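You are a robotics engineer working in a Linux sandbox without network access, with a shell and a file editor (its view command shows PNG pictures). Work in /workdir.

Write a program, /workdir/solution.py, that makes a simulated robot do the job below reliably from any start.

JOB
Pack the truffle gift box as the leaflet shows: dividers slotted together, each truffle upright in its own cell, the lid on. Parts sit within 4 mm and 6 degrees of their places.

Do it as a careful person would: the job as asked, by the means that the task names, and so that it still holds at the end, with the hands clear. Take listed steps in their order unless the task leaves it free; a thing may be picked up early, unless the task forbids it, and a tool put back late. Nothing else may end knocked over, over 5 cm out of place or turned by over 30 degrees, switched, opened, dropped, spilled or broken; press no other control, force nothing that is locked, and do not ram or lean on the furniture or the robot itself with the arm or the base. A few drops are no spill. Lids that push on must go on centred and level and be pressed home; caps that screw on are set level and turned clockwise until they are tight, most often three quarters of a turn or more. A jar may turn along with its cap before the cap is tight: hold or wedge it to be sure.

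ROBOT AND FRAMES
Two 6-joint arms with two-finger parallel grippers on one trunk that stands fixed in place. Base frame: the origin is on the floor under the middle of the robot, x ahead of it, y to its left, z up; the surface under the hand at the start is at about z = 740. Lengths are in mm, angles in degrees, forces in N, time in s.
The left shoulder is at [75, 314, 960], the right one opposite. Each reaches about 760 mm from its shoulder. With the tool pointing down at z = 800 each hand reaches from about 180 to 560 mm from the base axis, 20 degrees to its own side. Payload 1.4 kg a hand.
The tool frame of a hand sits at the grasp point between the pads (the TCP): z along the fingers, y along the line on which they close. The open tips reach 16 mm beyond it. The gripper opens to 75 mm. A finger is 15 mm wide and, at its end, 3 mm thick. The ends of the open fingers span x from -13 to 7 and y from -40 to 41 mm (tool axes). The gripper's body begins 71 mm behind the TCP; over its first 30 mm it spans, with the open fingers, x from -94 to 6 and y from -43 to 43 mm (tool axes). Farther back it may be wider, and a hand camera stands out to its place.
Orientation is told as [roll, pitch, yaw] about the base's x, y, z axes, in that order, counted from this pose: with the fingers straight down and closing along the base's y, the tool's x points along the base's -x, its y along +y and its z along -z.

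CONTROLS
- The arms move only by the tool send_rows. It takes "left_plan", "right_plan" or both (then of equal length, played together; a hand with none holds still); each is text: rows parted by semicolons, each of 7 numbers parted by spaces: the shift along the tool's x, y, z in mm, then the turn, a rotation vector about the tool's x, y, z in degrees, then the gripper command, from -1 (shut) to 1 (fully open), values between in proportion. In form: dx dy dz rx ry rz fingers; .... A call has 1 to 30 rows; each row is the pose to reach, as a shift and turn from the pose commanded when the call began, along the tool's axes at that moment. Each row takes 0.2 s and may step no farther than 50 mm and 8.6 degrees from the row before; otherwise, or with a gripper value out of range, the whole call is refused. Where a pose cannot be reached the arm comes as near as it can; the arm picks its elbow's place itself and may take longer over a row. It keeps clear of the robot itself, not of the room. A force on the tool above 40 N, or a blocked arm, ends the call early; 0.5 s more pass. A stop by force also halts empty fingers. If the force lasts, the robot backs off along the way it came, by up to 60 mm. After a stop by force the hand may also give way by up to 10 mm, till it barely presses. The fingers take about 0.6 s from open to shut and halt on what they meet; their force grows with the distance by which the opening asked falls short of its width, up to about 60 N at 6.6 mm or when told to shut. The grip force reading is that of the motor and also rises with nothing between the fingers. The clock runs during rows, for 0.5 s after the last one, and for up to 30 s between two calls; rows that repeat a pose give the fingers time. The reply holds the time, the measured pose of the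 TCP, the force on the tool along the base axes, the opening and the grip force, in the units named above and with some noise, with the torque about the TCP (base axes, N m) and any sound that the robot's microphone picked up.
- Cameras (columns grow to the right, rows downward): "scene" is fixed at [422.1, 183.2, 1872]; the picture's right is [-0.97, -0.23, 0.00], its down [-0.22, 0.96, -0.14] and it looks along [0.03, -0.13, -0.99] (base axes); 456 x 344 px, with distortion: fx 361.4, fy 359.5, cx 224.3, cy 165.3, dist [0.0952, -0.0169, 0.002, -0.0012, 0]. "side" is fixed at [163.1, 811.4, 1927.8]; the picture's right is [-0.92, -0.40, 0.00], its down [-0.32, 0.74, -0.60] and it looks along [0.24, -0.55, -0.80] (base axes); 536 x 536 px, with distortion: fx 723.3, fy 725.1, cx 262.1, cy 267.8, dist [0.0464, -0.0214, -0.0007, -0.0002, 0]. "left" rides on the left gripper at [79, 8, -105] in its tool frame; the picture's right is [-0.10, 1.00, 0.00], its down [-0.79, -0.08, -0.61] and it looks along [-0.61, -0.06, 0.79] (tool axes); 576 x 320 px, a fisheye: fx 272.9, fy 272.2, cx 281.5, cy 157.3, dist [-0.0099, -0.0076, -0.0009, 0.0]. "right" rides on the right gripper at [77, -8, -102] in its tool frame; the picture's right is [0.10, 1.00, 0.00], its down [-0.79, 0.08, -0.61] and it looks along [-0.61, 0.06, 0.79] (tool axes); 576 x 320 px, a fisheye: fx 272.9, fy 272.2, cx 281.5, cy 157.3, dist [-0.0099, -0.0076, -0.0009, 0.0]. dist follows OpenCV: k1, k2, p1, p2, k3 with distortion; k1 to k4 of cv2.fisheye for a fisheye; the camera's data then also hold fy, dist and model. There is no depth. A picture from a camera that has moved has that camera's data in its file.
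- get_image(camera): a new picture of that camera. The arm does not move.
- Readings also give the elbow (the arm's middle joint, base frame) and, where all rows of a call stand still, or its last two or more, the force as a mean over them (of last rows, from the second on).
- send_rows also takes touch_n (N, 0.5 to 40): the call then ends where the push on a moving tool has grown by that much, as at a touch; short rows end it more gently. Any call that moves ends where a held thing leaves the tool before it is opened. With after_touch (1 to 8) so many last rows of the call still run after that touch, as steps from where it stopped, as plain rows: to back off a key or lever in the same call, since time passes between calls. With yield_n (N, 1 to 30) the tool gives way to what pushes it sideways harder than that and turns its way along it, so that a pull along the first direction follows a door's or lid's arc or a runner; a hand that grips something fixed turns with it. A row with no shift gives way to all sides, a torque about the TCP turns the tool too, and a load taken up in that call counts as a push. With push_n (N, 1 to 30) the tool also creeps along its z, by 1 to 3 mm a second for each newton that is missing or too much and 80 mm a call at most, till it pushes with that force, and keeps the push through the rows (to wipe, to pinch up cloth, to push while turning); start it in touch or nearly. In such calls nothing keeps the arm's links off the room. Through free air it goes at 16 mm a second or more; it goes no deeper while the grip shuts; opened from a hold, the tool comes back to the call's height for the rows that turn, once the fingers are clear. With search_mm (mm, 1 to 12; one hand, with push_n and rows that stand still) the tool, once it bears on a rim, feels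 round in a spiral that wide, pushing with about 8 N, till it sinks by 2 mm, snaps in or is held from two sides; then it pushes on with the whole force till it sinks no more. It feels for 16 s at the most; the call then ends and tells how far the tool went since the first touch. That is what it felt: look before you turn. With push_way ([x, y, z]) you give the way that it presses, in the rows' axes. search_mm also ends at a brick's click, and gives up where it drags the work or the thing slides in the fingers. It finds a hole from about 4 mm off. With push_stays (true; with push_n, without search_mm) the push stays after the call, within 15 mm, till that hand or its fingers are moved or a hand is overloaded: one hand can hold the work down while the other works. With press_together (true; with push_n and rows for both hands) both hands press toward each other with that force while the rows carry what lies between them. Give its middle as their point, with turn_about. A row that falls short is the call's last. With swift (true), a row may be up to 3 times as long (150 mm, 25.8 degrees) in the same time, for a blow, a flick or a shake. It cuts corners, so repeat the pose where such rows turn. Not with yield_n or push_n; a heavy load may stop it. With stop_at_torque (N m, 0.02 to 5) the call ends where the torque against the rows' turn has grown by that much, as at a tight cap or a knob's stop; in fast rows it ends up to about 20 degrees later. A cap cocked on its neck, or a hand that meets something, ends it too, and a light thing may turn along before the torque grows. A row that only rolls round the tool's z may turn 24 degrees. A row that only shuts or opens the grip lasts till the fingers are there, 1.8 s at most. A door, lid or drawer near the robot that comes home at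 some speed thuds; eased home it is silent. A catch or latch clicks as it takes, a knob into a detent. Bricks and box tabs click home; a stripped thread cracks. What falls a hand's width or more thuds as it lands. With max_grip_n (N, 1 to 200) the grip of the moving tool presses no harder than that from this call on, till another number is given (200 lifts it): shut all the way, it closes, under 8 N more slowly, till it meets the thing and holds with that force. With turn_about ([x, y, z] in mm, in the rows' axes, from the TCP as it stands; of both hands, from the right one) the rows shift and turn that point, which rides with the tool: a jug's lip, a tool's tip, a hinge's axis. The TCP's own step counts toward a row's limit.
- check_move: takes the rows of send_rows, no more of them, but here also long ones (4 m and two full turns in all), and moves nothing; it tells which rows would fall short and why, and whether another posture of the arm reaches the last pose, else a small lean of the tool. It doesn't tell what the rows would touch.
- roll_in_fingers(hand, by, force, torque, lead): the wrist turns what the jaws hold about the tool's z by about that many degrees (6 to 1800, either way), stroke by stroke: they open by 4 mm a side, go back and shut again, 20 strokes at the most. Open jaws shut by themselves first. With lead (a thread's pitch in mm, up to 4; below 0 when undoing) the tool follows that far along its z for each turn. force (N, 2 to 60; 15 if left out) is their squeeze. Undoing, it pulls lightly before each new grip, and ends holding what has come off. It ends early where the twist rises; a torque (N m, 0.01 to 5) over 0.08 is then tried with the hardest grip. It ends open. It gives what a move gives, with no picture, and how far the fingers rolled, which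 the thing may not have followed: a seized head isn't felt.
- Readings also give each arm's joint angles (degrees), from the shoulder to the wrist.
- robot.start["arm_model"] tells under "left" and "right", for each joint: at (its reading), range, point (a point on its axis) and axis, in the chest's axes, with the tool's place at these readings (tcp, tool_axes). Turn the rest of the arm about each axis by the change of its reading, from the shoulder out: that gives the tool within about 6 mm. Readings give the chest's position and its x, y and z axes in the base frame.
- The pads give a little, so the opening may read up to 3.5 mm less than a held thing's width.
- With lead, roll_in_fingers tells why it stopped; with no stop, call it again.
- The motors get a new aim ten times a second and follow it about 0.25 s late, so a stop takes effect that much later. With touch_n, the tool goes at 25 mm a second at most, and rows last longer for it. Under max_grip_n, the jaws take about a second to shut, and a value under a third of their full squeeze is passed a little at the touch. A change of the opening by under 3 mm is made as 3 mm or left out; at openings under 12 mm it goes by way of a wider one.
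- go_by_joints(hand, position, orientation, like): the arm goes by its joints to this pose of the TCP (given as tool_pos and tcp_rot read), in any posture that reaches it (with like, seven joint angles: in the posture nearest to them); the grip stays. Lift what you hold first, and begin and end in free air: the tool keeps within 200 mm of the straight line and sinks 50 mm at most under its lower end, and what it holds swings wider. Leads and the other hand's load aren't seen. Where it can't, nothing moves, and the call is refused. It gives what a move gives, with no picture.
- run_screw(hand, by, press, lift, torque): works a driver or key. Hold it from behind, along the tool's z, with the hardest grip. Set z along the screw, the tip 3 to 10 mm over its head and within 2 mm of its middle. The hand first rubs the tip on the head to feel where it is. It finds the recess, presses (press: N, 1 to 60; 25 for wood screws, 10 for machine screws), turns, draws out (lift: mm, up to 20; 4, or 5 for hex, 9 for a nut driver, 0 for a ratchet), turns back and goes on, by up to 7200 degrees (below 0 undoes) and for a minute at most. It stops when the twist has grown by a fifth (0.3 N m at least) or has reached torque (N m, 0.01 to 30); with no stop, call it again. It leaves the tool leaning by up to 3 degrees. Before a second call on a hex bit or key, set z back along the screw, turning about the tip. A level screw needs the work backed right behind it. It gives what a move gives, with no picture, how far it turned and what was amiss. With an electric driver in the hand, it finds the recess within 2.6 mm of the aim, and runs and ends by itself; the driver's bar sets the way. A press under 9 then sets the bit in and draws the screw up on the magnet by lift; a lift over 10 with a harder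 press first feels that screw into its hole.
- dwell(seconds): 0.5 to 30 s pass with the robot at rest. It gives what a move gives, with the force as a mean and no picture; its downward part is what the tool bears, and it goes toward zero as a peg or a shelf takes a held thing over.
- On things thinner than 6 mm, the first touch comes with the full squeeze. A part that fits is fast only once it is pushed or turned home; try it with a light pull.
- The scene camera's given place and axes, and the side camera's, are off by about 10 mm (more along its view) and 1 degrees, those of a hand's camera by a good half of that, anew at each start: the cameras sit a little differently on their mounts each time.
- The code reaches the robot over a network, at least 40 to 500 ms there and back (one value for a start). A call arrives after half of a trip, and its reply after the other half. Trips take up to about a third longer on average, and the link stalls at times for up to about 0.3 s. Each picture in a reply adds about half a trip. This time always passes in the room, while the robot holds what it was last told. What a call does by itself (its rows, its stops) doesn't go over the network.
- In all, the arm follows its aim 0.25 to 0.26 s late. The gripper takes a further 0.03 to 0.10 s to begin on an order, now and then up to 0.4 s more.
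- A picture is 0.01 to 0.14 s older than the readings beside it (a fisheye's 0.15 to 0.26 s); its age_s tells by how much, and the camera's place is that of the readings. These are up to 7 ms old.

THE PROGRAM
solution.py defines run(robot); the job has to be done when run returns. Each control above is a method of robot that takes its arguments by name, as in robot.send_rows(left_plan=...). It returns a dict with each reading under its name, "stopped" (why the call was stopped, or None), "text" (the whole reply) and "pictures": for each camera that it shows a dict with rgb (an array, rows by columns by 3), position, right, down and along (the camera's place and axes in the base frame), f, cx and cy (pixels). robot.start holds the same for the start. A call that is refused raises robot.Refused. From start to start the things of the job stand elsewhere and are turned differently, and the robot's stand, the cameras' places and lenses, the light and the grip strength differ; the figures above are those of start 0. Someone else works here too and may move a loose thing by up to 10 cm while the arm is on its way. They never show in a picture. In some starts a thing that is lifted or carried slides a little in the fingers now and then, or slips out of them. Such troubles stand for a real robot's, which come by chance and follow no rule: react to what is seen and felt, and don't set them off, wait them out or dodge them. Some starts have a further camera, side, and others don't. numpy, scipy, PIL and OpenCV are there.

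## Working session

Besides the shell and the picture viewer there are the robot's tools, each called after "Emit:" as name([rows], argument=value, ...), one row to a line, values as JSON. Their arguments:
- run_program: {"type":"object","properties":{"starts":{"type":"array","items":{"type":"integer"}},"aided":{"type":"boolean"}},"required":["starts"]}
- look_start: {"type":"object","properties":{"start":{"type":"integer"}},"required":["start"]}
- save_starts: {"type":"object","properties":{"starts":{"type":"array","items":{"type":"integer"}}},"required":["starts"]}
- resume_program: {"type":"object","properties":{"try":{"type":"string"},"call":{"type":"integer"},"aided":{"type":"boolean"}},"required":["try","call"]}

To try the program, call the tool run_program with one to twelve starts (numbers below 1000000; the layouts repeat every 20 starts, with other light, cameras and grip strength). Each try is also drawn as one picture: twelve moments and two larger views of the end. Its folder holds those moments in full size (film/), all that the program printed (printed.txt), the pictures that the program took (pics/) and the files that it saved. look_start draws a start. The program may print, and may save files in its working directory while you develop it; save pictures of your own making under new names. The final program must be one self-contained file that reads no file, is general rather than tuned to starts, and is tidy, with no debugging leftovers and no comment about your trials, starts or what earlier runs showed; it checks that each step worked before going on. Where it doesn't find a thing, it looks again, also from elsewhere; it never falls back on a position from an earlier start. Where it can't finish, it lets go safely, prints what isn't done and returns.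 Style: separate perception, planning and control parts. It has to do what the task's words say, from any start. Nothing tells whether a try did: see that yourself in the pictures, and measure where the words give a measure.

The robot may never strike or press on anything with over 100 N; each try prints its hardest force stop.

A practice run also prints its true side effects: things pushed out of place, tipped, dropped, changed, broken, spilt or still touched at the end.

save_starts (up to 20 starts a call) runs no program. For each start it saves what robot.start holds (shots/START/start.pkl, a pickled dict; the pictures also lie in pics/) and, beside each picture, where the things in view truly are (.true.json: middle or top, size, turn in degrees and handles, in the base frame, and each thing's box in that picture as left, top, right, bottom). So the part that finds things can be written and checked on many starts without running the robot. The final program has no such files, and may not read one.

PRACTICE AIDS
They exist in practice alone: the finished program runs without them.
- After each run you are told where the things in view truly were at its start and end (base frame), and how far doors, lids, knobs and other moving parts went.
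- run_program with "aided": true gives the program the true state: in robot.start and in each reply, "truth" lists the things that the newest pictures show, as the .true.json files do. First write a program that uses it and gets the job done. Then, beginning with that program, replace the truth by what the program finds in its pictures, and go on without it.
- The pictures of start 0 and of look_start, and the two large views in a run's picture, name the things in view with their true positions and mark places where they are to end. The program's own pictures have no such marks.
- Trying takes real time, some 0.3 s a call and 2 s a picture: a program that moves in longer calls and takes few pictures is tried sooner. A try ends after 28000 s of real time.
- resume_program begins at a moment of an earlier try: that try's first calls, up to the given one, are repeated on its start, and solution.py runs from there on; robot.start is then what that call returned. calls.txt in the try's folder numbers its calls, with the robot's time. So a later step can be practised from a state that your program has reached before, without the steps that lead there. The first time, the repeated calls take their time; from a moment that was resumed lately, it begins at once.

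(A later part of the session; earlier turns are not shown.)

```bash
cd /workdir; ls; ls src dev runs; wc -l src/* dev/*
```

```text
dev
pics
runs
shots
solution.py
src
start0
dev:
base.py
cam.py
crop.py
dbg.py
e1.py
e2.py
e3.py
e4.py
e5.py
e6.py
fing.py
fing2.py
g1.py
g10.py
g2.py
g3.py
g4.py
g5.py
g6.py
g7.py
g8.py
g9.py
kin0.py
lib.py
mk.sh
mont.py
old3.py
plot.py
shapes0.py
t1.py
t10.py
t11.py
t12.py
t2.py
t3.py
t4.py
t5.py
t6.py
t7.py
t8.py
t9.py
truth.py

runs:
002_start0
003_start0
004_start0
005_start0
006_start11
006_start13
006_start5
006_start8
007_start13
007_start8
008_start13
009_start13
010_start13
011_start13

src:
10_geom.py
20_kin.py
25_shapes.py
30_view.py
35_fit.py
40_find.py
45_eye.py
50_survey.py
55_plan.py
60_arm.py
70_job.py
   110 src/10_geom.py
    38 src/20_kin.py
   210 src/25_shapes.py
   147 src/30_view.py
   112 src/35_fit.py
    49 src/40_find.py
   140 src/45_eye.py
    88 src/50_survey.py
    55 src/55_plan.py
   119 src/60_arm.py
   147 src/70_job.py
    58 dev/base.py
    19 dev/cam.py
    11 dev/crop.py
    74 dev/dbg.py
    13 dev/e1.py
    52 dev/e2.py
    25 dev/e3.py
    30 dev/e4.py
    10 dev/e5.py
    11 dev/e6.py
    24 dev/fing.py
    36 dev/fing2.py
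    22 dev/g1.py
    12 dev/g10.py
    24 dev/g2.py
     6 dev/g3.py
    29 dev/g4.py
    33 dev/g5.py
    21 dev/g6.py
    45 dev/g7.py
    20 dev/g8.py
     5 dev/g9.py
    22 dev/kin0.py
    59 dev/lib.py
     1 dev/mk.sh
    13 dev/mont.py
    12 dev/old3.py
    14 dev/plot.py
    45 dev/shapes0.py
    16 dev/t1.py
     9 dev/t10.py
    24 dev/t11.py
    21 dev/t12.py
    18 dev/t2.py
    17 dev/t3.py
    34 dev/t4.py
     9 dev/t5.py
    21 dev/t6.py
    11 dev/t7.py
    18 dev/t8.py
    22 dev/t9.py
    10 dev/truth.py
  2191 total
```

```bash
cd /workdir; cat src/00* src/10* src/20* src/25* src/30*
```

```text
import copy
from functools import cached_property

import cv2
import numpy as np
from scipy.optimize import least_squares
from scipy.spatial.transform import Rotation


# ======================================================================
# Geometry: poses are 4 x 4 matrices, lengths mm, angles degrees
# ======================================================================

FINGERS_DOWN = np.diag([-1.0, 1.0, -1.0])
JOINT_AXES = np.eye(3)[[2, 1, 1, 1, 0, 2]]


def rot(vector):
    vector = np.radians(vector)
    return Rotation.from_rotvec(vector.reshape(-1, 3)).as_matrix().reshape(vector.shape + (3,))


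def rot_vector(R):
    return np.degrees(Rotation.from_matrix(R).as_rotvec())


def pose(position=(0, 0, 0), R=np.eye(3)):
    T = np.zeros(np.broadcast_shapes(np.shape(position)[:-1], np.shape(R)[:-2]) + (4, 4))
    T[..., :3, :3] = R
    T[..., :3, 3] = position
    T[..., 3, 3] = 1
    return T


def shift(x=0.0, y=0.0, z=0.0):
    return pose((x, y, z))


def turn(x=0.0, y=0.0, z=0.0):
    return pose(R=rot([x, y, z]))


def twist(x):
    """The pose (or poses) for a shift and a rotation vector, six numbers in all."""
    return pose(x[..., :3], rot(x[..., 3:6]))


def planar(x):
    """The level pose (or poses) for two shifts and a turn."""
    return twist(x[..., :3] @ np.eye(6)[[0, 1, 5]])


def untwist(T):
    return np.concatenate([T[:3, 3], rot_vector(T[:3, :3])])


def inverse(T):
    back = np.swapaxes(T[..., :3, :3], -1, -2)
    return pose(-(back @ T[..., :3, 3:])[..., 0], back)


def apply(T, points):
    points = np.asarray(points, float)
    return rotate(T, points) + (T[..., None, :3, 3] if points.ndim > 1 else T[..., :3, 3])


def difference(a, b):
    """The shift and the rotation vector that lead from pose b to pose a, along their parent's axes."""
    return np.concatenate([a[:3, 3] - b[:3, 3], rot_vector(a[:3, :3] @ b[:3, :3].T)])


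def displaced(T, change):
    return pose(T[:3, 3] + change[..., :3], rot(change[..., 3:]) @ T[:3, :3])


def rotate(T, vectors):
    return vectors @ np.swapaxes(T[..., :3, :3], -1, -2)


def unit(v):
    return v / np.maximum(np.linalg.norm(v, axis=-1, keepdims=True), 1e-9)


def wrap(angle, period=360.0):
    return (angle + period / 2) % period - period / 2


def heading(T):
    """The direction of the pose's x axis on the table."""
    return np.degrees(np.arctan2(T[1, 0], T[0, 0]))


def tilt(T):
    """The angle between the pose's z axis and the vertical."""
    return np.degrees(np.arccos(np.clip(T[2, 2], -1, 1)))


def flat_pose(x, y, z, yaw):
    return pose((x, y, z), rot([0, 0, yaw]))


def tool_pose(position, yaw=0.0, pitch=0.0, roll=0.0):
    """A tool pose whose camera looks along yaw.

    Pitch leans the fingertips away from the camera, roll to its left.
    """
    R = rot([0, 0, yaw]) @ rot([0, -pitch, 0]) @ rot([roll, 0, 0])
    return pose(position, R @ FINGERS_DOWN)




class Kinematics:
    """The arm's chain: swing, shoulder, elbow, wrist pitch, wrist roll, tool spin."""

    UPPER, FORE, WRIST = 264.0, 252.24, 74.0
    TOOL = pose((-44.0, 0.0, -166.3), FINGERS_DOWN)
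    LOW = np.array([-140.0, -80.0, 12.0, -250.0, -85.0, -115.0])
    HIGH = np.array([140.0, 115.0, 158.0, -80.0, 85.0, 115.0])

    def __init__(self, side):
        self.root = np.array([60.0, 300.0 * side, 960.0])

    def frames(self, q):
        """The pose of each link at its joint, then that of the tool."""
        offsets = (self.root, (20, 0, 0), (0, 0, self.UPPER), (0, 0, self.FORE), (0, 0, -self.WRIST), (0, 0, 0))
        frames, T = [], np.eye(4)
        for k, (offset, axis) in enumerate(zip(offsets, JOINT_AXES)):
            T = T @ pose(offset, rot(q[..., k, None] * axis))
            frames.append(T)
        return frames + [T @ self.TOOL]

    def forward(self, q):
        return self.frames(q)[-1]

    def solve(self, T):
        """The joint angles for a tool pose, and how many mm the arm has to spare."""
        wrist = T @ inverse(self.TOOL)
        x, y, z = wrist[:3, 3] - self.root
        swing = np.degrees(np.arctan2(y, x))
        pitch, roll, spin = Rotation.from_matrix(rot([0, 0, -swing]) @ wrist[:3, :3]).as_euler("YXZ", degrees=True)
        out = np.hypot(x, y) - 20 + self.WRIST * np.sin(np.radians(pitch))
        up = z + self.WRIST * np.cos(np.radians(pitch))
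        span = np.hypot(out, up)
        bend = np.arccos(np.clip((span ** 2 - self.UPPER ** 2 - self.FORE ** 2) / (2 * self.UPPER * self.FORE), -1, 1))
        shoulder = np.arctan2(out, up) - np.arctan2(self.FORE * np.sin(bend), self.UPPER + self.FORE * np.cos(bend))
        shoulder, bend = np.degrees([shoulder, bend])
        return np.array([swing, shoulder, bend, pitch - shoulder - bend, roll, spin]), self.UPPER + self.FORE - span


# ======================================================================
# The things of the job, each in its own frame: origin under its middle, x along it
# ======================================================================

TABLE_Z = 740.0
MAT_SIZE = np.array([154.8, 124.6, 8.0])       # half length, half width, height
BOX_SIZE = np.array([88.5, 67.5, 39.0])
BOX_WALL = 5.0
RIB_TOP = 27.0
CELL = 42.0
LID_SIZE = np.array([93.4, 72.7, 13.5])
LID_SKIRT = 9.0
KNOB_RADIUS, KNOB_FOOT, KNOB_TOP = 11.8, 22.0, 36.0
CARD_HEIGHT, CARD_THICKNESS = 22.0, 2.0
TRUFFLE_RADIUS, TRUFFLE_MIDDLE = 14.8, 15.2
FINGERTIP = 16.0


class Edges:
    """Sample points on edges, with each edge's direction and the way to its brighter side, if known."""

    def __init__(self, points=(), tangents=(), brighter=(0, 0, 0)):
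        self.points = np.reshape(np.asarray(points, float), (-1, 3))
        self.tangents = np.reshape(np.asarray(tangents, float), (-1, 3))
        self.brighter = np.zeros_like(self.points) + brighter

    @staticmethod
    def line(corners, spacing=3.0, brighter=(0, 0, 0)):
        edges = Edges()
        corners = np.asarray(corners, float)
        for a, b in zip(corners[:-1], corners[1:]):
            count = max(1, int(round(np.linalg.norm(b - a) / spacing)))
            shares = (np.arange(count)[:, None] + 0.5) / count
            edges += Edges(a + shares * (b - a), np.tile(unit(b - a), (count, 1)), brighter)
        return edges

    @staticmethod
    def rectangle(x, y, z, inside=0, spacing=3.0):
        """A level rectangle; inside is 1 where it is brighter within, -1 where darker."""
        edges = Edges.line([(-x, -y, z), (x, -y, z), (x, y, z), (-x, y, z), (-x, -y, z)], spacing)
        return Edges(edges.points, edges.tangents, inside * np.cross([0, 0, 1], edges.tangents))

    def __add__(self, other):
        return Edges(np.vstack([self.points, other.points]), np.vstack([self.tangents, other.tangents]),
                     np.vstack([self.brighter, other.brighter]))

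    def __getitem__(self, chosen):
        return Edges(self.points[chosen], self.tangents[chosen], self.brighter[chosen])

    def __len__(self):
        return len(self.points)

    def moved(self, T):
        return Edges(apply(T, self.points), rotate(T, self.tangents), rotate(T, self.brighter))

    def facing(self, eye):
        """The same edges, directed so that their normals in a picture point to the brighter side."""
        side = (np.cross(self.points - eye, self.tangents) * self.brighter).sum(1)
        return Edges(self.points, np.where(side[:, None] < 0, -self.tangents, self.tangents), self.brighter)

    @property
    def signed(self):
        return self.brighter.any(1)


class Shape:
    """A thing's edges, and the blocks that make up its body."""

    def __init__(self, edges, blocks):
        self.edges, self.blocks = edges, blocks

    def outline(self, eye):
        return self.edges

    def hides(self, points, eye):
        hidden = np.zeros(len(points), bool)
        ray = np.where(np.abs(points - eye) < 1e-9, 1e-9, points - eye)
        for low, high in self.blocks:
            a, b = (np.add(low, 0.15) - eye) / ray, (np.add(high, -0.15) - eye) / ray
            enters, leaves = np.minimum(a, b).max(1), np.maximum(a, b).min(1)
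            hidden |= (enters < leaves) & (enters < 1) & (leaves > 0)
        return hidden


def block(x, y, foot, top):
    return (-x, -y, foot), (x, y, top)


def uprights(x, y, foot, top, spacing=3.0):
    return sum((Edges.line([(s * x, t * y, foot), (s * x, t * y, top)], spacing) for s in (1, -1) for t in (1, -1)), Edges())


class Mat(Shape):
    def __init__(self):
        x, y, z = MAT_SIZE
        super().__init__(Edges.rectangle(x, y, z - 0.6, 1, 6), [])

    def outline(self, eye):
        outward = np.cross(self.edges.tangents, [0, 0, 1])
        near = ((eye - self.edges.points) * outward).sum(1) > 0
        return self.edges[~near] + self.edges[near].moved(shift(z=1.5 - MAT_SIZE[2]))


class Box(Shape):
    def __init__(self):
        x, y, z = BOX_SIZE
        u, v = x - BOX_WALL, y - BOX_WALL
        edges = (Edges.rectangle(x, y, z, 1) + Edges.rectangle(u, v, z, -1) + Edges.rectangle(u, v, BOX_WALL, 1, 4)
                 + Edges.rectangle(x, y, 0, -1, 5) + uprights(x, y, 0, z) + uprights(u, v, BOX_WALL, z))
        for end in (u - 3, 3 - u):
            for middle in (CELL / 2, -CELL / 2):
                for side in (1, -1):
                    edges += Edges.line([(end, middle + 1.6 * side, h) for h in (BOX_WALL + 2, RIB_TOP - 3)], 3, (0, side, 0))
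        super().__init__(edges, [((-x, -y, 0), (x, -v, z)), ((-x, v, 0), (x, y, z)), ((-x, -y, 0), (-u, y, z)),
                                 ((u, -y, 0), (x, y, z)), block(x, y, 0, BOX_WALL)])


class Divider(Shape):
    def __init__(self, length, slots, slots_up):
        self.half = length / 2
        self.slots = slots
        y, top = CARD_THICKNESS / 2, CARD_HEIGHT
        stops = np.sort([-self.half, self.half] + [slot + side for slot in slots for side in (-2.5, 2.5)]).reshape(-1, 2)
        whole = [(-self.half, self.half)]
        edges = uprights(self.half, y, 0, top, 2.5)
        for side in (y, -y):
            for a, b in stops if slots_up else whole:
                edges += Edges.line([(a, side, top), (b, side, top)], 3, (0, -side, 0))
            for a, b in whole if slots_up else stops:
                edges += Edges.line([(a, side, 0), (b, side, 0)], 4)
            for x in (slot + way for slot in slots for way in (-1.6, 1.6)):
                edges += Edges.line([(x, side, z) for z in ((12, 20) if slots_up else (2, 10))], 2.5)
        super().__init__(edges, [block(self.half, y, 0, top)])


class Lid(Shape):
    def __init__(self):
        x, y, z = LID_SIZE
        frame, bar = 15.4, 10.0
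        pane = (x - frame - bar) / 2
        edges = Edges.rectangle(x, y, z, 1) + Edges.rectangle(x, y, 0, 0, 5) + uprights(x, y, 0, z)
        for side in (1, -1):
            edges += Edges.rectangle(pane, y - frame, z).moved(shift(side * (bar + pane)))
        super().__init__(edges, [block(x, y, 0, z), block(9, 9, z, KNOB_TOP - 1)])

    def outline(self, eye):
        across = unit(np.cross(eye, [0, 0, 1])) * KNOB_RADIUS
        return sum((Edges.line([side * across + (0, 0, z) for z in (KNOB_FOOT, KNOB_TOP - 3)], 2) for side in (1, -1)), self.edges)


class Truffle(Shape):
    CENTRE = np.array([0, 0, TRUFFLE_MIDDLE])

    def __init__(self):
        super().__init__(Edges(), [])

    @staticmethod
    def rims(centres, eye, count):
        """Points and tangents round the outlines of balls, lowest point first."""
        ray = centres[..., None, :] - eye
        share = TRUFFLE_RADIUS / np.linalg.norm(ray, axis=-1, keepdims=True)
        across = unit(np.cross(ray, [0.01, 0.02, 1]))
        down = np.cross(unit(ray), across)
        angles = np.linspace(0, 2 * np.pi, count, endpoint=False)[:, None]
        outward = np.cos(angles) * down + np.sin(angles) * across
        points = centres[..., None, :] - ray * share ** 2 + outward * TRUFFLE_RADIUS * np.sqrt(1 - share ** 2)
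        return points, np.cross(unit(ray), outward)

    def outline(self, eye):
        rim = Edges(*self.rims(self.CENTRE, eye, 44))
        return rim[rim.points[:, 2] > TRUFFLE_MIDDLE - 1]

    def hides(self, points, eye):
        ray = points - eye
        along = np.clip(((self.CENTRE - eye) * ray).sum(1) / (ray * ray).sum(1), 0, 1)
        return np.linalg.norm(eye + along[:, None] * ray - self.CENTRE, axis=1) < TRUFFLE_RADIUS - 0.2


MAT, BOX, LID, TRUFFLE = Mat(), Box(), Lid(), Truffle()
LONG_DIVIDER = Divider(166.0, (-CELL, 0.0, CELL), slots_up=True)
SHORT_DIVIDER = Divider(122.0, (-CELL / 2, CELL / 2), slots_up=False)


def visible_edges(parts, eye, others=()):
    """The edges of the parts, (shape, pose) each, that neither they nor the others hide from the eye."""
    edges = sum((shape.outline(apply(inverse(T), eye)).moved(T) for shape, T in parts), Edges())
    for shape, T in list(parts) + list(others):
        back = inverse(T)
        edges = edges[~shape.hides(apply(back, edges.points), apply(back, eye))]
    return edges.facing(eye)


def finger_edges(opening):
    """The fingers' outline as their camera sees it, in the tool frame."""
    lines = [[(6, 2.3, 16), (6, 0.7, 16)], [(6, 3.2, 14.5), (6.3, 7.2, -9.7)], [(6.4, 8, -12.6), (6.7, 17.7, -37)]]
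    if opening > 30:
        lines.append([(-10, 0.15, 12.5), (-43, 1.75, -26.8)])
    return sum((Edges.line([(x, side * (y + opening / 2), z) for x, y, z in line], 1.6)
                for line in lines for side in (1, -1)), Edges())


def hand_hulls(opening):
    """Convex pieces that cover the gripper, in the tool frame."""
    knuckle = [(6.4, 0, -11), (6.4, 7.5, -11), (-30, 1, -11), (-30, 7.5, -11)]
    pieces = [knuckle + [(6, 0, 16), (6, 3, 16), (-7, 0, 16), (-7, 3, 16)],
              knuckle + [(7, 0, -70), (7, 27, -58), (7, 27, -72), (-80, 3, -70), (-80, 25, -72), (-54, 2, -40)]]
    hulls = [[(x, side * (y + opening / 2), z) for x, y, z in piece] for piece in pieces for side in (1, -1)]
    return hulls + [[(x, y, z) for x in (8, -40, -94) for y in (-46, -15, 15, 46) for z in (-66, -100)]]
def warmth(colours):
    """Near 0 for grey things, about 0.2 for wood, more for gold card."""
    return (colours[..., 0] - colours[..., 2]) / (colours.sum(-1) + 30)


def yellowness(colours):
    """Below 0 for pink, near 0 for grey, about 0.12 for wood and 0.25 for gold card."""
    return (colours[..., 1] - colours[..., 2]) / (colours.sum(-1) + 30)


class View:
    """One picture with its lens; points are given in the camera's frame."""

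    BINS = 24

    def __init__(self, picture):
        self.rgb = np.asarray(picture["rgb"])
        self.height, self.width = self.rgb.shape[:2]
        self.focal = np.array([picture["f"], picture.get("fy", picture["f"])])
        self.centre = np.array([picture["cx"], picture["cy"]])
        self.dist = np.concatenate([np.asarray(picture.get("dist", []), float), np.zeros(5)])
        self.fisheye = picture.get("model") == "fisheye"
        axes = np.array([picture["right"], picture["down"], picture["along"]]).T
        self.pose = pose(picture["position"], Rotation.from_matrix(axes).as_matrix())
        self.image = cv2.GaussianBlur(self.rgb.astype(np.float32), (0, 0), 0.6)
        self.free = np.zeros(self.rgb.shape[:2], np.uint8)
        self.free[3:-3, 3:-3] = 1
        if self.fisheye:
            rows, columns = np.mgrid[:self.height, :self.width]
            self.free[np.hypot(columns - self.centre[0], rows - self.centre[1]) > 1.02 * self.focal[0]] = 0
        self._responses = {}

    @cached_property
    def tinted(self):
        """The same view with grey things bright, and wood and glare dark, whatever the light."""
        view = copy.copy(self)
        glare = np.maximum(self.image[..., 0] - 205, 0)
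        view.image = np.repeat(np.clip(170 - 450 * warmth(self.image) - 1.5 * glare, 20, 230)[..., None], 3, 2)
        view._responses = {}
        return view

    def _distort(self, x, y):
        k = self.dist
        r2 = x * x + y * y
        if self.fisheye:
            gain = 1 + r2 * (k[0] + r2 * (k[1] + r2 * (k[2] + r2 * k[3])))
            return x * gain, y * gain
        r2 = np.minimum(r2, 1.5)
        gain = 1 + r2 * (k[0] + r2 * (k[1] + r2 * k[4]))
        return (x * gain + 2 * k[2] * x * y + k[3] * (r2 + 2 * x * x),
                y * gain + k[2] * (r2 + 2 * y * y) + 2 * k[3] * x * y)

    def pixels(self, points):
        x, y, z = points[..., 0], points[..., 1], points[..., 2]
        if self.fisheye:
            r = np.maximum(np.hypot(x, y), 1e-6)
            scale = np.minimum(np.arctan2(r, z), 1.6) / r
        else:
            scale = 1 / np.maximum(z, 1.0)
        return np.stack(self._distort(x * scale, y * scale), -1) * self.focal + self.centre

    def rays(self, pixels):
        goal = (np.asarray(pixels, float) - self.centre) / self.focal
        p = goal.copy()
        for _ in range(8):
            p += goal - np.stack(self._distort(p[..., 0], p[..., 1]), -1)
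        if not self.fisheye:
            return unit(np.concatenate([p, np.ones_like(p[..., :1])], -1))
        angle = np.linalg.norm(p, axis=-1, keepdims=True)
        return np.concatenate([unit(p) * np.sin(angle), np.cos(angle)], -1)

    def outline(self, points, tangents):
        """The pixels of edge points and the edges' normals in the picture."""
        at = self.pixels(points)
        along = unit(self.pixels(points + 0.5 * tangents) - at)
        return at, np.stack([-along[..., 1], along[..., 0]], -1)

    def _indices(self, at):
        return (np.clip(np.rint(at[..., 1]).astype(int), 0, self.height - 1),
                np.clip(np.rint(at[..., 0]).astype(int), 0, self.width - 1))

    def shows(self, at):
        return self.free[self._indices(at)] > 0

    def hide(self, corners, margin):
        """Leaves the convex hull of these points out of all later searches."""
        hull = cv2.convexHull(np.rint(self.pixels(corners)).astype(np.int32))
        cv2.fillConvexPoly(self.free, hull, 0)
        cv2.polylines(self.free, [hull], True, 0, 2 * margin + 1)
        self._responses = {}

    def colours(self, at):
        flat = np.asarray(at, np.float32).reshape(-1, at.shape[-2], 2)
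        found = cv2.remap(self.image, flat, None, cv2.INTER_LINEAR, borderMode=cv2.BORDER_REPLICATE)
        return found.reshape(at.shape[:-1] + (3,))

    def sample(self, points, frame):
        """The colours at points of another frame, and whether they show."""
        at = self.pixels(apply(inverse(self.pose) @ frame, points))
        return self.colours(at), self.shows(at)

    def edge_response(self, at, normals, signed, blur):
        """How clearly an edge with this normal passes within some pixels of each place, 0 to 1."""
        if blur not in self._responses:
            self._responses[blur] = self._response_maps(blur)
        maps, rows, columns = self._responses[blur], *self._indices(at)
        if blur > 3:
            rows, columns = rows // 2, columns // 2
        bins = np.rint(np.arctan2(normals[..., 1], normals[..., 0]) * self.BINS / (2 * np.pi)).astype(int)
        reverse = maps[(bins + self.BINS // 2) % self.BINS, rows, columns]
        return np.maximum(maps[bins % self.BINS, rows, columns], np.where(signed, 0.3, 1.0) * reverse)

    def _response_maps(self, blur):
        if 0 not in self._responses:
            smooth = cv2.GaussianBlur(self.image, (0, 0), 0.7)
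            level = cv2.GaussianBlur(smooth.mean(2), (0, 0), 2)[..., None] + 25
            gx = cv2.Sobel(smooth, -1, 1, 0, scale=1 / 8) / level
            gy = cv2.Sobel(smooth, -1, 0, 1, scale=1 / 8) / level
            xx, xy, yy = (gx * gx).sum(2), (gx * gy).sum(2), (gy * gy).sum(2)
            strength = (xx + yy) / (xx + yy + 0.045 ** 2) * self.free
            direction = 0.5 * np.arctan2(2 * xy, xx - yy)
            direction += np.pi * (gx.sum(2) * np.cos(direction) + gy.sum(2) * np.sin(direction) < 0)
            angles = np.arange(self.BINS, dtype=np.float32) * np.float32(2 * np.pi / self.BINS)
            self._responses[0] = strength * np.exp(16 * (np.cos(direction - angles[:, None, None]) - 1))
        maps = self._responses[0]
        if blur > 3:
            maps = np.maximum.reduce([maps[:, i:i + self.height - 1:2, j:j + self.width - 1:2] for i in (0, 1) for j in (0, 1)])
            maps, blur = np.pad(maps, ((0, 0), (0, 1), (0, 1))), blur // 2
        disc = cv2.getStructuringElement(cv2.MORPH_ELLIPSE, (2 * (blur // 2) + 1,) * 2)
        return np.array([cv2.GaussianBlur(cv2.dilate(m, disc), (0, 0), 0.6 * blur) for m in maps])

    def edges_near(self, at, normals, signed, reach, count=4):
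        """The offsets along the normals and the strengths of the clearest edges within reach."""
        steps = np.arange(-reach - 1.5, reach + 1.6, 0.5)
        line = at[:, None] + steps[:, None] * normals[:, None]
        along = np.stack([normals[:, 1], -normals[:, 0]], -1)[:, None]
        profile = sum(self.colours(line + d * along) for d in (-1.5, -0.5, 0.5, 1.5)) / 4
        rise = profile[:, 4:] + profile[:, 3:-1] - profile[:, 1:-3] - profile[:, :-4]
        slope = np.linalg.norm(rise, axis=2) / (3 * (profile.mean((1, 2))[:, None] + 25))
        before, here, after = slope[:, :-2], slope[:, 1:-1], slope[:, 2:]
        peak = (here > before) & (here >= after) & self.shows(line[:, 3:-3])
        peak &= ~signed[:, None] | (rise[:, 1:-1] @ (0.45, 0.45, 0.1) > 0)
        offsets = steps[3:-3] + 0.25 * (after - before) / np.maximum(2 * here - before - after, 1e-9)
        strength = np.where(peak, here, 0.0)
        best = np.argsort(-strength, 1)[:, :count]
        strength = np.take_along_axis(strength, best, 1)
        return np.where(strength > 0, np.take_along_axis(offsets, best, 1), 0.0), strengthcat: 'src/00*': No such file or directory
```

```bash
cd /workdir; cat src/35* src/40* src/45* src/50*
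```

```text
class Fit:
    """Fits parameters so that modelled edges fall on the edges in pictures.

    A sight is (view, edges, placer): placer(x) gives the edges' pose in the
    view's camera frame. spread holds the prior standard deviations of x round zero;
    slack is how many pixels the model itself may be off.
    """

    def __init__(self, sights, spread, x=None, slack=1.0):
        self.sights = [sight for sight in sights if len(sight[1])]
        self.spread, self.slack = np.asarray(spread, float), slack
        self.x = np.zeros(len(self.spread)) if x is None else x
        self.covariance = np.diag(self.spread ** 2)
        self.shown = self.matched = [np.zeros(0, bool) for _ in self.sights]

    def _outlines(self, x, stride=1):
        outlines = []
        for view, edges, placer in self.sights:
            T = placer(x)
            outlines.append(view.outline(apply(T, edges.points[::stride]), rotate(T, edges.tangents[::stride])))
        return outlines

    def _jacobian(self, at, normals):
        nudged = self.x + 0.01 * np.eye(len(self.x))
        pixels = np.concatenate([view.pixels(apply(placer(nudged), edges.points))
                                 for view, edges, placer in self.sights], 1)
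        return ((pixels - at) * normals).sum(2).T / 0.01

    def _scores(self, xs, blur, stride):
        responses = [view.edge_response(at, normals, edges.signed[::stride], blur)
                     for (view, edges, _), (at, normals) in zip(self.sights, self._outlines(xs, stride))]
        return np.concatenate(responses, -1).mean(-1) - 0.002 * ((xs / self.spread) ** 2).sum(-1)

    def search(self, draws=2000, blurs=(12, 8, 4, 2), finalists=6):
        """Finds the parameters from afar: random draws that narrow in, then a fit of the best."""
        if not self.sights:
            return self
        random = np.random.default_rng(0)
        stride = max(1, sum(len(edges) for _, edges, _ in self.sights) // 130)
        xs = random.normal(size=(draws, len(self.x))) * self.spread * 1.2
        xs[0] = self.x
        at, normals = (np.vstack(part) for part in zip(*self._outlines(self.x)))
        jacobian = self._jacobian(at, normals)
        stiffness = jacobian.T @ jacobian / len(at)
        for blur in blurs:
            best = self._distinct(xs, self._scores(xs, blur, stride), stiffness, blur / 3, 40)
            steps = np.linalg.inv(stiffness * 9 / blur ** 2 + np.diag(6 / self.spread ** 2))
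            xs = np.repeat(best, 30, 0)
            xs = np.vstack([best, xs + random.normal(size=xs.shape) @ np.linalg.cholesky(steps).T])
        results = []
        for x in [self.x, *self._distinct(xs, self._scores(xs, blurs[-1], stride), stiffness, 2.5, finalists)]:
            self.x = x
            self.refine((5, 3, 2))
            results.append((self.weights.sum() - 0.5 * ((self.x / self.spread) ** 2).sum(), self.x))
        self.x = max(results, key=lambda result: result[0])[1]
        return self.refine((2, 2))

    @staticmethod
    def _distinct(xs, scores, stiffness, gap, count):
        """The best of xs that lie at least gap pixels from each other."""
        xs, chosen = xs[np.argsort(-scores)], []
        while len(xs) and len(chosen) < count:
            chosen.append(xs[0])
            away = xs - xs[0]
            xs = xs[((away @ stiffness) * away).sum(1) > gap ** 2]
        return np.array(chosen)

    def refine(self, reaches=(6, 4, 2.5, 2)):
        for reach in reaches if self.sights else ():
            self._step(max(reach, 2 * self.slack))
        return self

    def _step(self, reach):
        outlines = self._outlines(self.x)
        self.shown = [view.shows(at) for (view, _, _), (at, _) in zip(self.sights, outlines)]
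        found = [view.edges_near(at, normals, edges.signed, reach)
                 for (view, edges, _), (at, normals) in zip(self.sights, outlines)]
        at, normals = (np.vstack(part) for part in zip(*outlines))
        offsets, strengths = (np.vstack(part) for part in zip(*found))
        clear = strengths ** 2 / (strengths ** 2 + 0.04 ** 2) * np.concatenate(self.shown)[:, None]
        jacobian = self._jacobian(at, normals)
        prior = np.diag(self.spread ** -2.0)
        step = np.zeros(len(self.x))
        rows = np.arange(len(at))
        for width in np.geomspace(0.6 * reach, max(0.25 * reach, 0.8 * self.slack), 5):
            misses = offsets - (jacobian @ step)[:, None]
            weights = clear / (1 + (misses / width) ** 2) ** 2
            chosen = weights.argmax(1)
            weight = weights[rows, chosen] / max(width, 1.0) ** 2
            information = jacobian.T @ (jacobian * weight[:, None]) + prior
            step = np.linalg.solve(information, jacobian.T @ (weight * offsets[rows, chosen]) - prior @ self.x)
        self.x = self.x + step
        self.covariance = np.linalg.inv(information)
        self.weights = weights[rows, chosen]
        good = (np.abs(offsets[rows, chosen] - jacobian @ step) < self.slack) & (clear[rows, chosen] > 0.2)
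        self.matched = np.split(good, np.cumsum([len(s) for s in self.shown])[:-1])

    @property
    def support(self):
        """The share of the visible model edges that the pictures confirm."""
        return sum(m.sum() for m in self.matched) / max(10, sum(s.sum() for s in self.shown))

    @property
    def quality(self):
        """How clear and close the matched edges are, over all modelled ones, 0 to 1."""
        return self.weights.mean() if self.sights else 0.0

    @property
    def deviation(self):
        return np.sqrt(np.diag(self.covariance))


def sweep(view, shape, z, xs, ys, yaws, count):
    """The level poses on a grid where the shape's outline agrees best with the picture."""
    back = inverse(view.pose)
    edges = visible_edges([(shape, np.eye(4))], np.array([0.3, 0.2, view.pose[2, 3] - z]))
    edges = edges[::max(1, len(edges) // 70)]
    places = np.stack(np.meshgrid(xs, ys, [z]), -1).reshape(-1, 3)
    scores = []
    for yaw in yaws:
        T = back @ pose(places, rot([0, 0, yaw]))
        at, normals = view.outline(apply(T, edges.points), rotate(T, edges.tangents))
        scores.append(view.edge_response(at, normals, edges.signed, 4).mean(-1))
    scores, found = np.array(scores), []
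    for _ in range(count):
        i, k = np.unravel_index(scores.argmax(), scores.shape)
        found.append(flat_pose(*places[k], yaws[i]))
        near = np.linalg.norm(places - places[k], axis=1) < 25
        scores[np.ix_(np.abs(wrap(yaws - yaws[i], 180)) < 20, near)] = -1
    return found


def find_from_afar(view, shape, z):
    """Likely poses of a large thing in a fixed camera's picture, as (quality, pose), the best first."""
    view = view.tinted if shape is MAT else view
    back, found = inverse(view.pose), []
    for guess in sweep(view, shape, z, np.arange(280, 760, 12.0), np.arange(-540, 541, 12.0), np.arange(-90, 90, 7.5), 16):
        edges = visible_edges([(shape, np.eye(4))], apply(inverse(guess), view.pose[:3, 3]))
        fit = Fit([(view, edges, lambda x: back @ guess @ planar(x) @ pose(x[..., 3:] * (0, 0, 1)))], (8, 8, 5, 10))
        fit.refine((4, 3, 2, 1.5))
        found.append((fit.quality, guess @ planar(fit.x)))
    return sorted(found, key=lambda item: -item[0])


def apart(a, b):
    return np.linalg.norm(a[:2, 3] - b[:2, 3])


def overview(view):
    """The poses of the box, the lid and the left and right mat; None for what doesn't show."""
    def best(candidates, least, allowed):
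        return next((T for quality, T in candidates if quality > least and allowed(T)), None)

    mats = find_from_afar(view, MAT, TABLE_Z)
    lid = best(find_from_afar(view, LID, TABLE_Z + MAT_SIZE[2]), 0.55, lambda T: True)
    found = {"left": best(mats, 0.55, lambda T: T[1, 3] > 100), "right": best(mats, 0.55, lambda T: T[1, 3] < -100), "lid": lid}
    found["box"] = best(find_from_afar(view, BOX, TABLE_Z), 0.22,
                        lambda T: all(other is None or apart(T, other) > 130 for other in found.values()))
    return found


class Thing:
    """A loose part; place is its pose on the site where it stands."""

    def __init__(self, kind, shape, place):
        self.kind, self.shape, self.place = kind, shape, place


class Site:
    """A mat or the box, with the things that stand on or in it."""

    def __init__(self, shape, where):
        self.shape, self.pose, self.things = shape, where, []

    def parts(self, without=None):
        return [(thing.shape, thing.place) for thing in self.things if thing is not without]

    def camera(self, view):
        return apply(inverse(self.pose), view.pose[:3, 3])

    def sights(self, view, eye, placer, others=(), without=None):
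        own, things = [(self.shape, np.eye(4))], self.parts(without)
        if self.shape is not MAT:
            return [(view, visible_edges(own + things, eye, others), placer)]
        return [(view.tinted, visible_edges(own, eye, things + list(others)), placer),
                (view, visible_edges(things, eye, others), placer)]

    def fit(self, thing, views, spread=(2, 2, 1)):
        """Fits the thing's place to the views; returns how much of its outline they confirm."""
        start, others = thing.place, self.parts(thing) + [(self.shape, np.eye(4))]
        sights = []
        for view in views:
            edges = visible_edges([(thing.shape, start)], self.camera(view), others).moved(inverse(start))
            sights.append((view, edges, lambda x, T=inverse(view.pose) @ self.pose @ start: T @ planar(x)))
        fit = Fit(sights, np.array(spread) * (1, 1, 0.001 if thing.shape is TRUFFLE else 1))
        fit = fit.search(draws=600, finalists=3) if max(spread) > 2 else fit.refine((4, 3, 2))
        note("fit", thing.kind, fit.support, fit.x, fit=fit if len(views) == 1 else None)
        if fit.support > 0.4:
            thing.place = start @ planar(fit.x)
        return fit.support


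# How far a look may correct (the site's shift, its turn, the hand's height, its lean).
NEAR, FAR, UNKNOWN = (4, 1.5, 2.5, 0.7), (35, 10, 4, 1), (18, 4, 5, 3.5)


class Eye:
    """The camera on one hand. What it sees of a site also corrects that hand's height and lean."""

    def __init__(self, robot, arm):
        self.robot, self.arm = robot, arm
        self.mount = self.told_mount = inverse(arm.read_pose) @ View(robot.start["pictures"][arm.hand]).pose

    def picture(self):
        view = View(self.robot.get_image(camera=self.arm.hand)["pictures"][self.arm.hand])
        self.arm.read_pose = view.pose @ inverse(self.told_mount)
        return view

    def fit_mount(self, shots):
        """Finds how the camera sits from pictures of the fingers, (view, opening) each."""
        back = inverse(self.mount)
        fit = Fit([(view, finger_edges(opening), lambda x: twist(x) @ back) for view, opening in shots],
                  (4, 4, 8, 0.6, 0.6, 0.6)).search()
        note("mount", self.arm.hand, fit.support, fit.x)
        if fit.support > 0.7:
            self.mount = inverse(twist(fit.x) @ back)
        return fit.support > 0.7

    def view(self):
        view = self.picture()
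        for hull in hand_hulls(self.arm.opening):
            view.hide(apply(inverse(self.mount), hull), 3)
        view.pose = self.arm.pose @ self.mount
        return view

    def look(self, site, spreads=(NEAR, FAR), held=(), without=None):
        """Takes a picture and finds the site in it; returns the view, or None.

        held lists what is in the hand, as (shape, pose in the tool frame).
        """
        view = self.view()
        return view if self.locate(site, view, spreads, held, without) else None

    def locate(self, site, view, spreads, held=(), without=None):
        hand, back, start = self.arm.pose, inverse(self.mount), site.pose

        def change(x):
            return x[..., 3:] @ np.eye(6)[[2, 3, 4]]

        def placer(x):
            return back @ inverse(displaced(hand, change(x))) @ start @ planar(x)

        def prepared(x, spread):
            camera = inverse(placer(x))
            others = [(shape, camera @ back @ T) for shape, T in held]
            return Fit(site.sights(view, camera[:3, 3], placer, others, without), np.array(spread)[[0, 0, 1, 2, 3, 3]],
                       x, slack=1.75 if site.shape is MAT else 1.0)

        best = None
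        for spread in spreads:
            x = prepared(np.zeros(6), spread).search(draws=int(np.clip(250 * spread[0], 800, 9000))).x
            fit = prepared(x, spread).refine((3, 2))
            if best is None or fit.support > best.support + 0.03:
                best = fit
            if best.support > 0.66:
                break
        note("locate", self.arm.hand, type(site.shape).__name__, best.support, best.x, fit=best)
        if best.support < 0.52:
            return False
        site.pose = start @ planar(best.x)
        self.arm.correct(change(best.x))
        view.pose = self.arm.pose @ self.mount
        return True

    def in_hand(self, view, shape, guess, spread):
        """The pose of the held thing in the tool frame, or None if it isn't there."""
        start = inverse(self.mount) @ guess
        edges = visible_edges([(shape, np.eye(4))], inverse(start)[:3, 3])
        fit = Fit([(view, edges, lambda x: start @ twist(x))], spread).search(draws=1000)
        note("in_hand", fit.support, fit.x, fit.deviation, fit=fit)
        return guess @ twist(fit.x) if fit.support > 0.5 else None

    def learn(self, site, sightings):
        """Fits the arm's errors to sightings of the site: (pose read, the site's pose in the tool frame) each."""
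        arm, start = self.arm, site.pose

        def misfit(x):
            arm.set_errors(x[:3], x[3:6])
            hands = [arm.true_pose(read) for read, _ in sightings]
            seen = [start @ planar(x[6:]) @ inverse(relative) for _, relative in sightings]
            drift = np.mean([hand[:3, 3] - read[:3, 3] for hand, (read, _) in zip(hands, sightings)], 0)
            return np.concatenate([difference(a, b) / (1, 1, 1.5, 0.3, 0.3, 0.3) for a, b in zip(hands, seen)]
                                  + [x[:3] / 4, drift / (1, 1, 10)])

        x = least_squares(misfit, np.zeros(9), x_scale=(1, 1, 1, 3, 3, 3, 3, 3, 1), ftol=1e-4).x
        worst = np.abs(misfit(x)).max()
        note("learn", arm.hand, x, float(worst))
        site.pose = start @ planar(x[6:])
        return worst < 4


FLAVOURS = ("carob", "coconut", "raspberry")
GRID_STEP = 2.5


def ground_grid(margin):
    """Points on a mat and on the table round it, in the mat's frame."""
    x, y = (np.arange(-half - margin, half + margin, GRID_STEP) for half in MAT_SIZE[:2])
    x, y = np.meshgrid(x, y)
    return np.stack([x, y, MAT_SIZE[2] * ((np.abs(x) < MAT_SIZE[0]) & (np.abs(y) < MAT_SIZE[1]))], -1)


def mat_colour(mat, view):
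    colours, shown = view.sample(ground_grid(-5)[::4, ::4], mat.pose)
    return np.median(colours[shown], 0) if shown.sum() > 20 else np.full(3, 100.0)


def flavour(mat, views, place):
    """A truffle's kind by the colour of its top, against the mat's grey."""
    top = np.array([[(x, y, TRUFFLE_MIDDLE + 8) for x in (-4, 0, 4) for y in (-4, 0, 4)]])
    seen = []
    for view in views:
        colours, shown = view.sample(top, mat.pose @ place)
        seen += list(colours[shown] / mat_colour(mat, view))
    if not seen:
        return None
    red, green, blue = np.median(seen, 0)
    note("colour", np.array([red, green, blue]), red / green, blue / green)
    if red < 1.2 * green:
        return "coconut" if green > 0.9 else None
    return "raspberry" if blue > 1.02 * green else "carob"


def find_truffles(mat, views, margin):
    grid = ground_grid(margin)
    total, count = 0.0, 0.0
    for view in views:
        points, tangents = (part[..., 3:-2, :] for part in Truffle.rims(grid + Truffle.CENTRE, mat.camera(view), 18))
        T = inverse(view.pose) @ mat.pose
        at, normals = view.outline(apply(T, points), rotate(T, tangents))
        shown = view.shows(at)
        total += (view.edge_response(at, normals, False, 2) * shown).mean(-1)
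        count += shown.mean(-1)
    scores = total / np.maximum(count, min(1.6, 0.7 * len(views)))
    for _ in range(20):
        best = np.unravel_index(scores.argmax(), scores.shape)
        if scores[best] < 0.3:
            break
        note("peak", float(scores[best]), grid[best])
        scores[np.linalg.norm(grid - grid[best], axis=-1) < 1.7 * TRUFFLE_RADIUS] = 0
        thing = Thing("truffle", TRUFFLE, pose(grid[best]))
        if mat.fit(thing, views) > 0.65:
            thing.kind = flavour(mat, views, thing.place)
            if thing.kind:
                mat.things.append(thing)


def find_dividers(mat, views):
    grid = ground_grid(0)
    column = grid[:, :, None] + np.outer((3, 7, 11, 15, 19), (0, 0, 1))
    gold, count = 0.0, 0.0
    for view in views:
        colours, shown = view.sample(column, mat.pose)
        share = np.clip((yellowness(colours) - yellowness(mat_colour(mat, view)) - 0.06) / 0.12, 0, 1)
        gold += (share * shown).mean(-1)
        count += shown.mean(-1)
    gold = (gold / np.maximum(count, 0.8)).astype(np.float32)
    yaws = np.arange(0, 180, 3.0)
    half = int(SHORT_DIVIDER.half / GRID_STEP)
    bar = np.zeros((2 * half + 1,) * 2, np.float32)
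    bar[half] = 1 / len(bar)
    bars = [cv2.warpAffine(bar, cv2.getRotationMatrix2D((half, half), -yaw, 1), bar.shape) for yaw in yaws]
    for _ in range(8):
        scores = np.array([cv2.filter2D(gold, -1, bar, borderType=cv2.BORDER_CONSTANT) for bar in bars])
        k, row, column = np.unravel_index(scores.argmax(), scores.shape)
        if scores[k, row, column] < 0.25:
            break
        place = flat_pose(*grid[row, column], yaws[k])
        along, across = np.moveaxis(apply(inverse(place), grid)[..., :2], -1, 0)
        strip = (np.abs(across) < 4) & (np.abs(along) < 125) & (gold > 0.6 * scores[k, row, column])
        first, last = np.percentile(along[strip], (2, 98))
        gold[(np.abs(across) < 25) & (np.abs(along) < 125)] = 0
        kind, shape = ("long divider", LONG_DIVIDER) if last - first > 127 else ("short divider", SHORT_DIVIDER)
        thing = Thing(kind, shape, place @ shift((first + last) / 2))
        note("bar", float(scores[k, row, column]), place[:3, 3], yaws[k], float(last - first))
        if last - first > 80 and mat.fit(thing, views, (5, 2.5, 1.5)) > 0.5:
            mat.things.append(thing)
```

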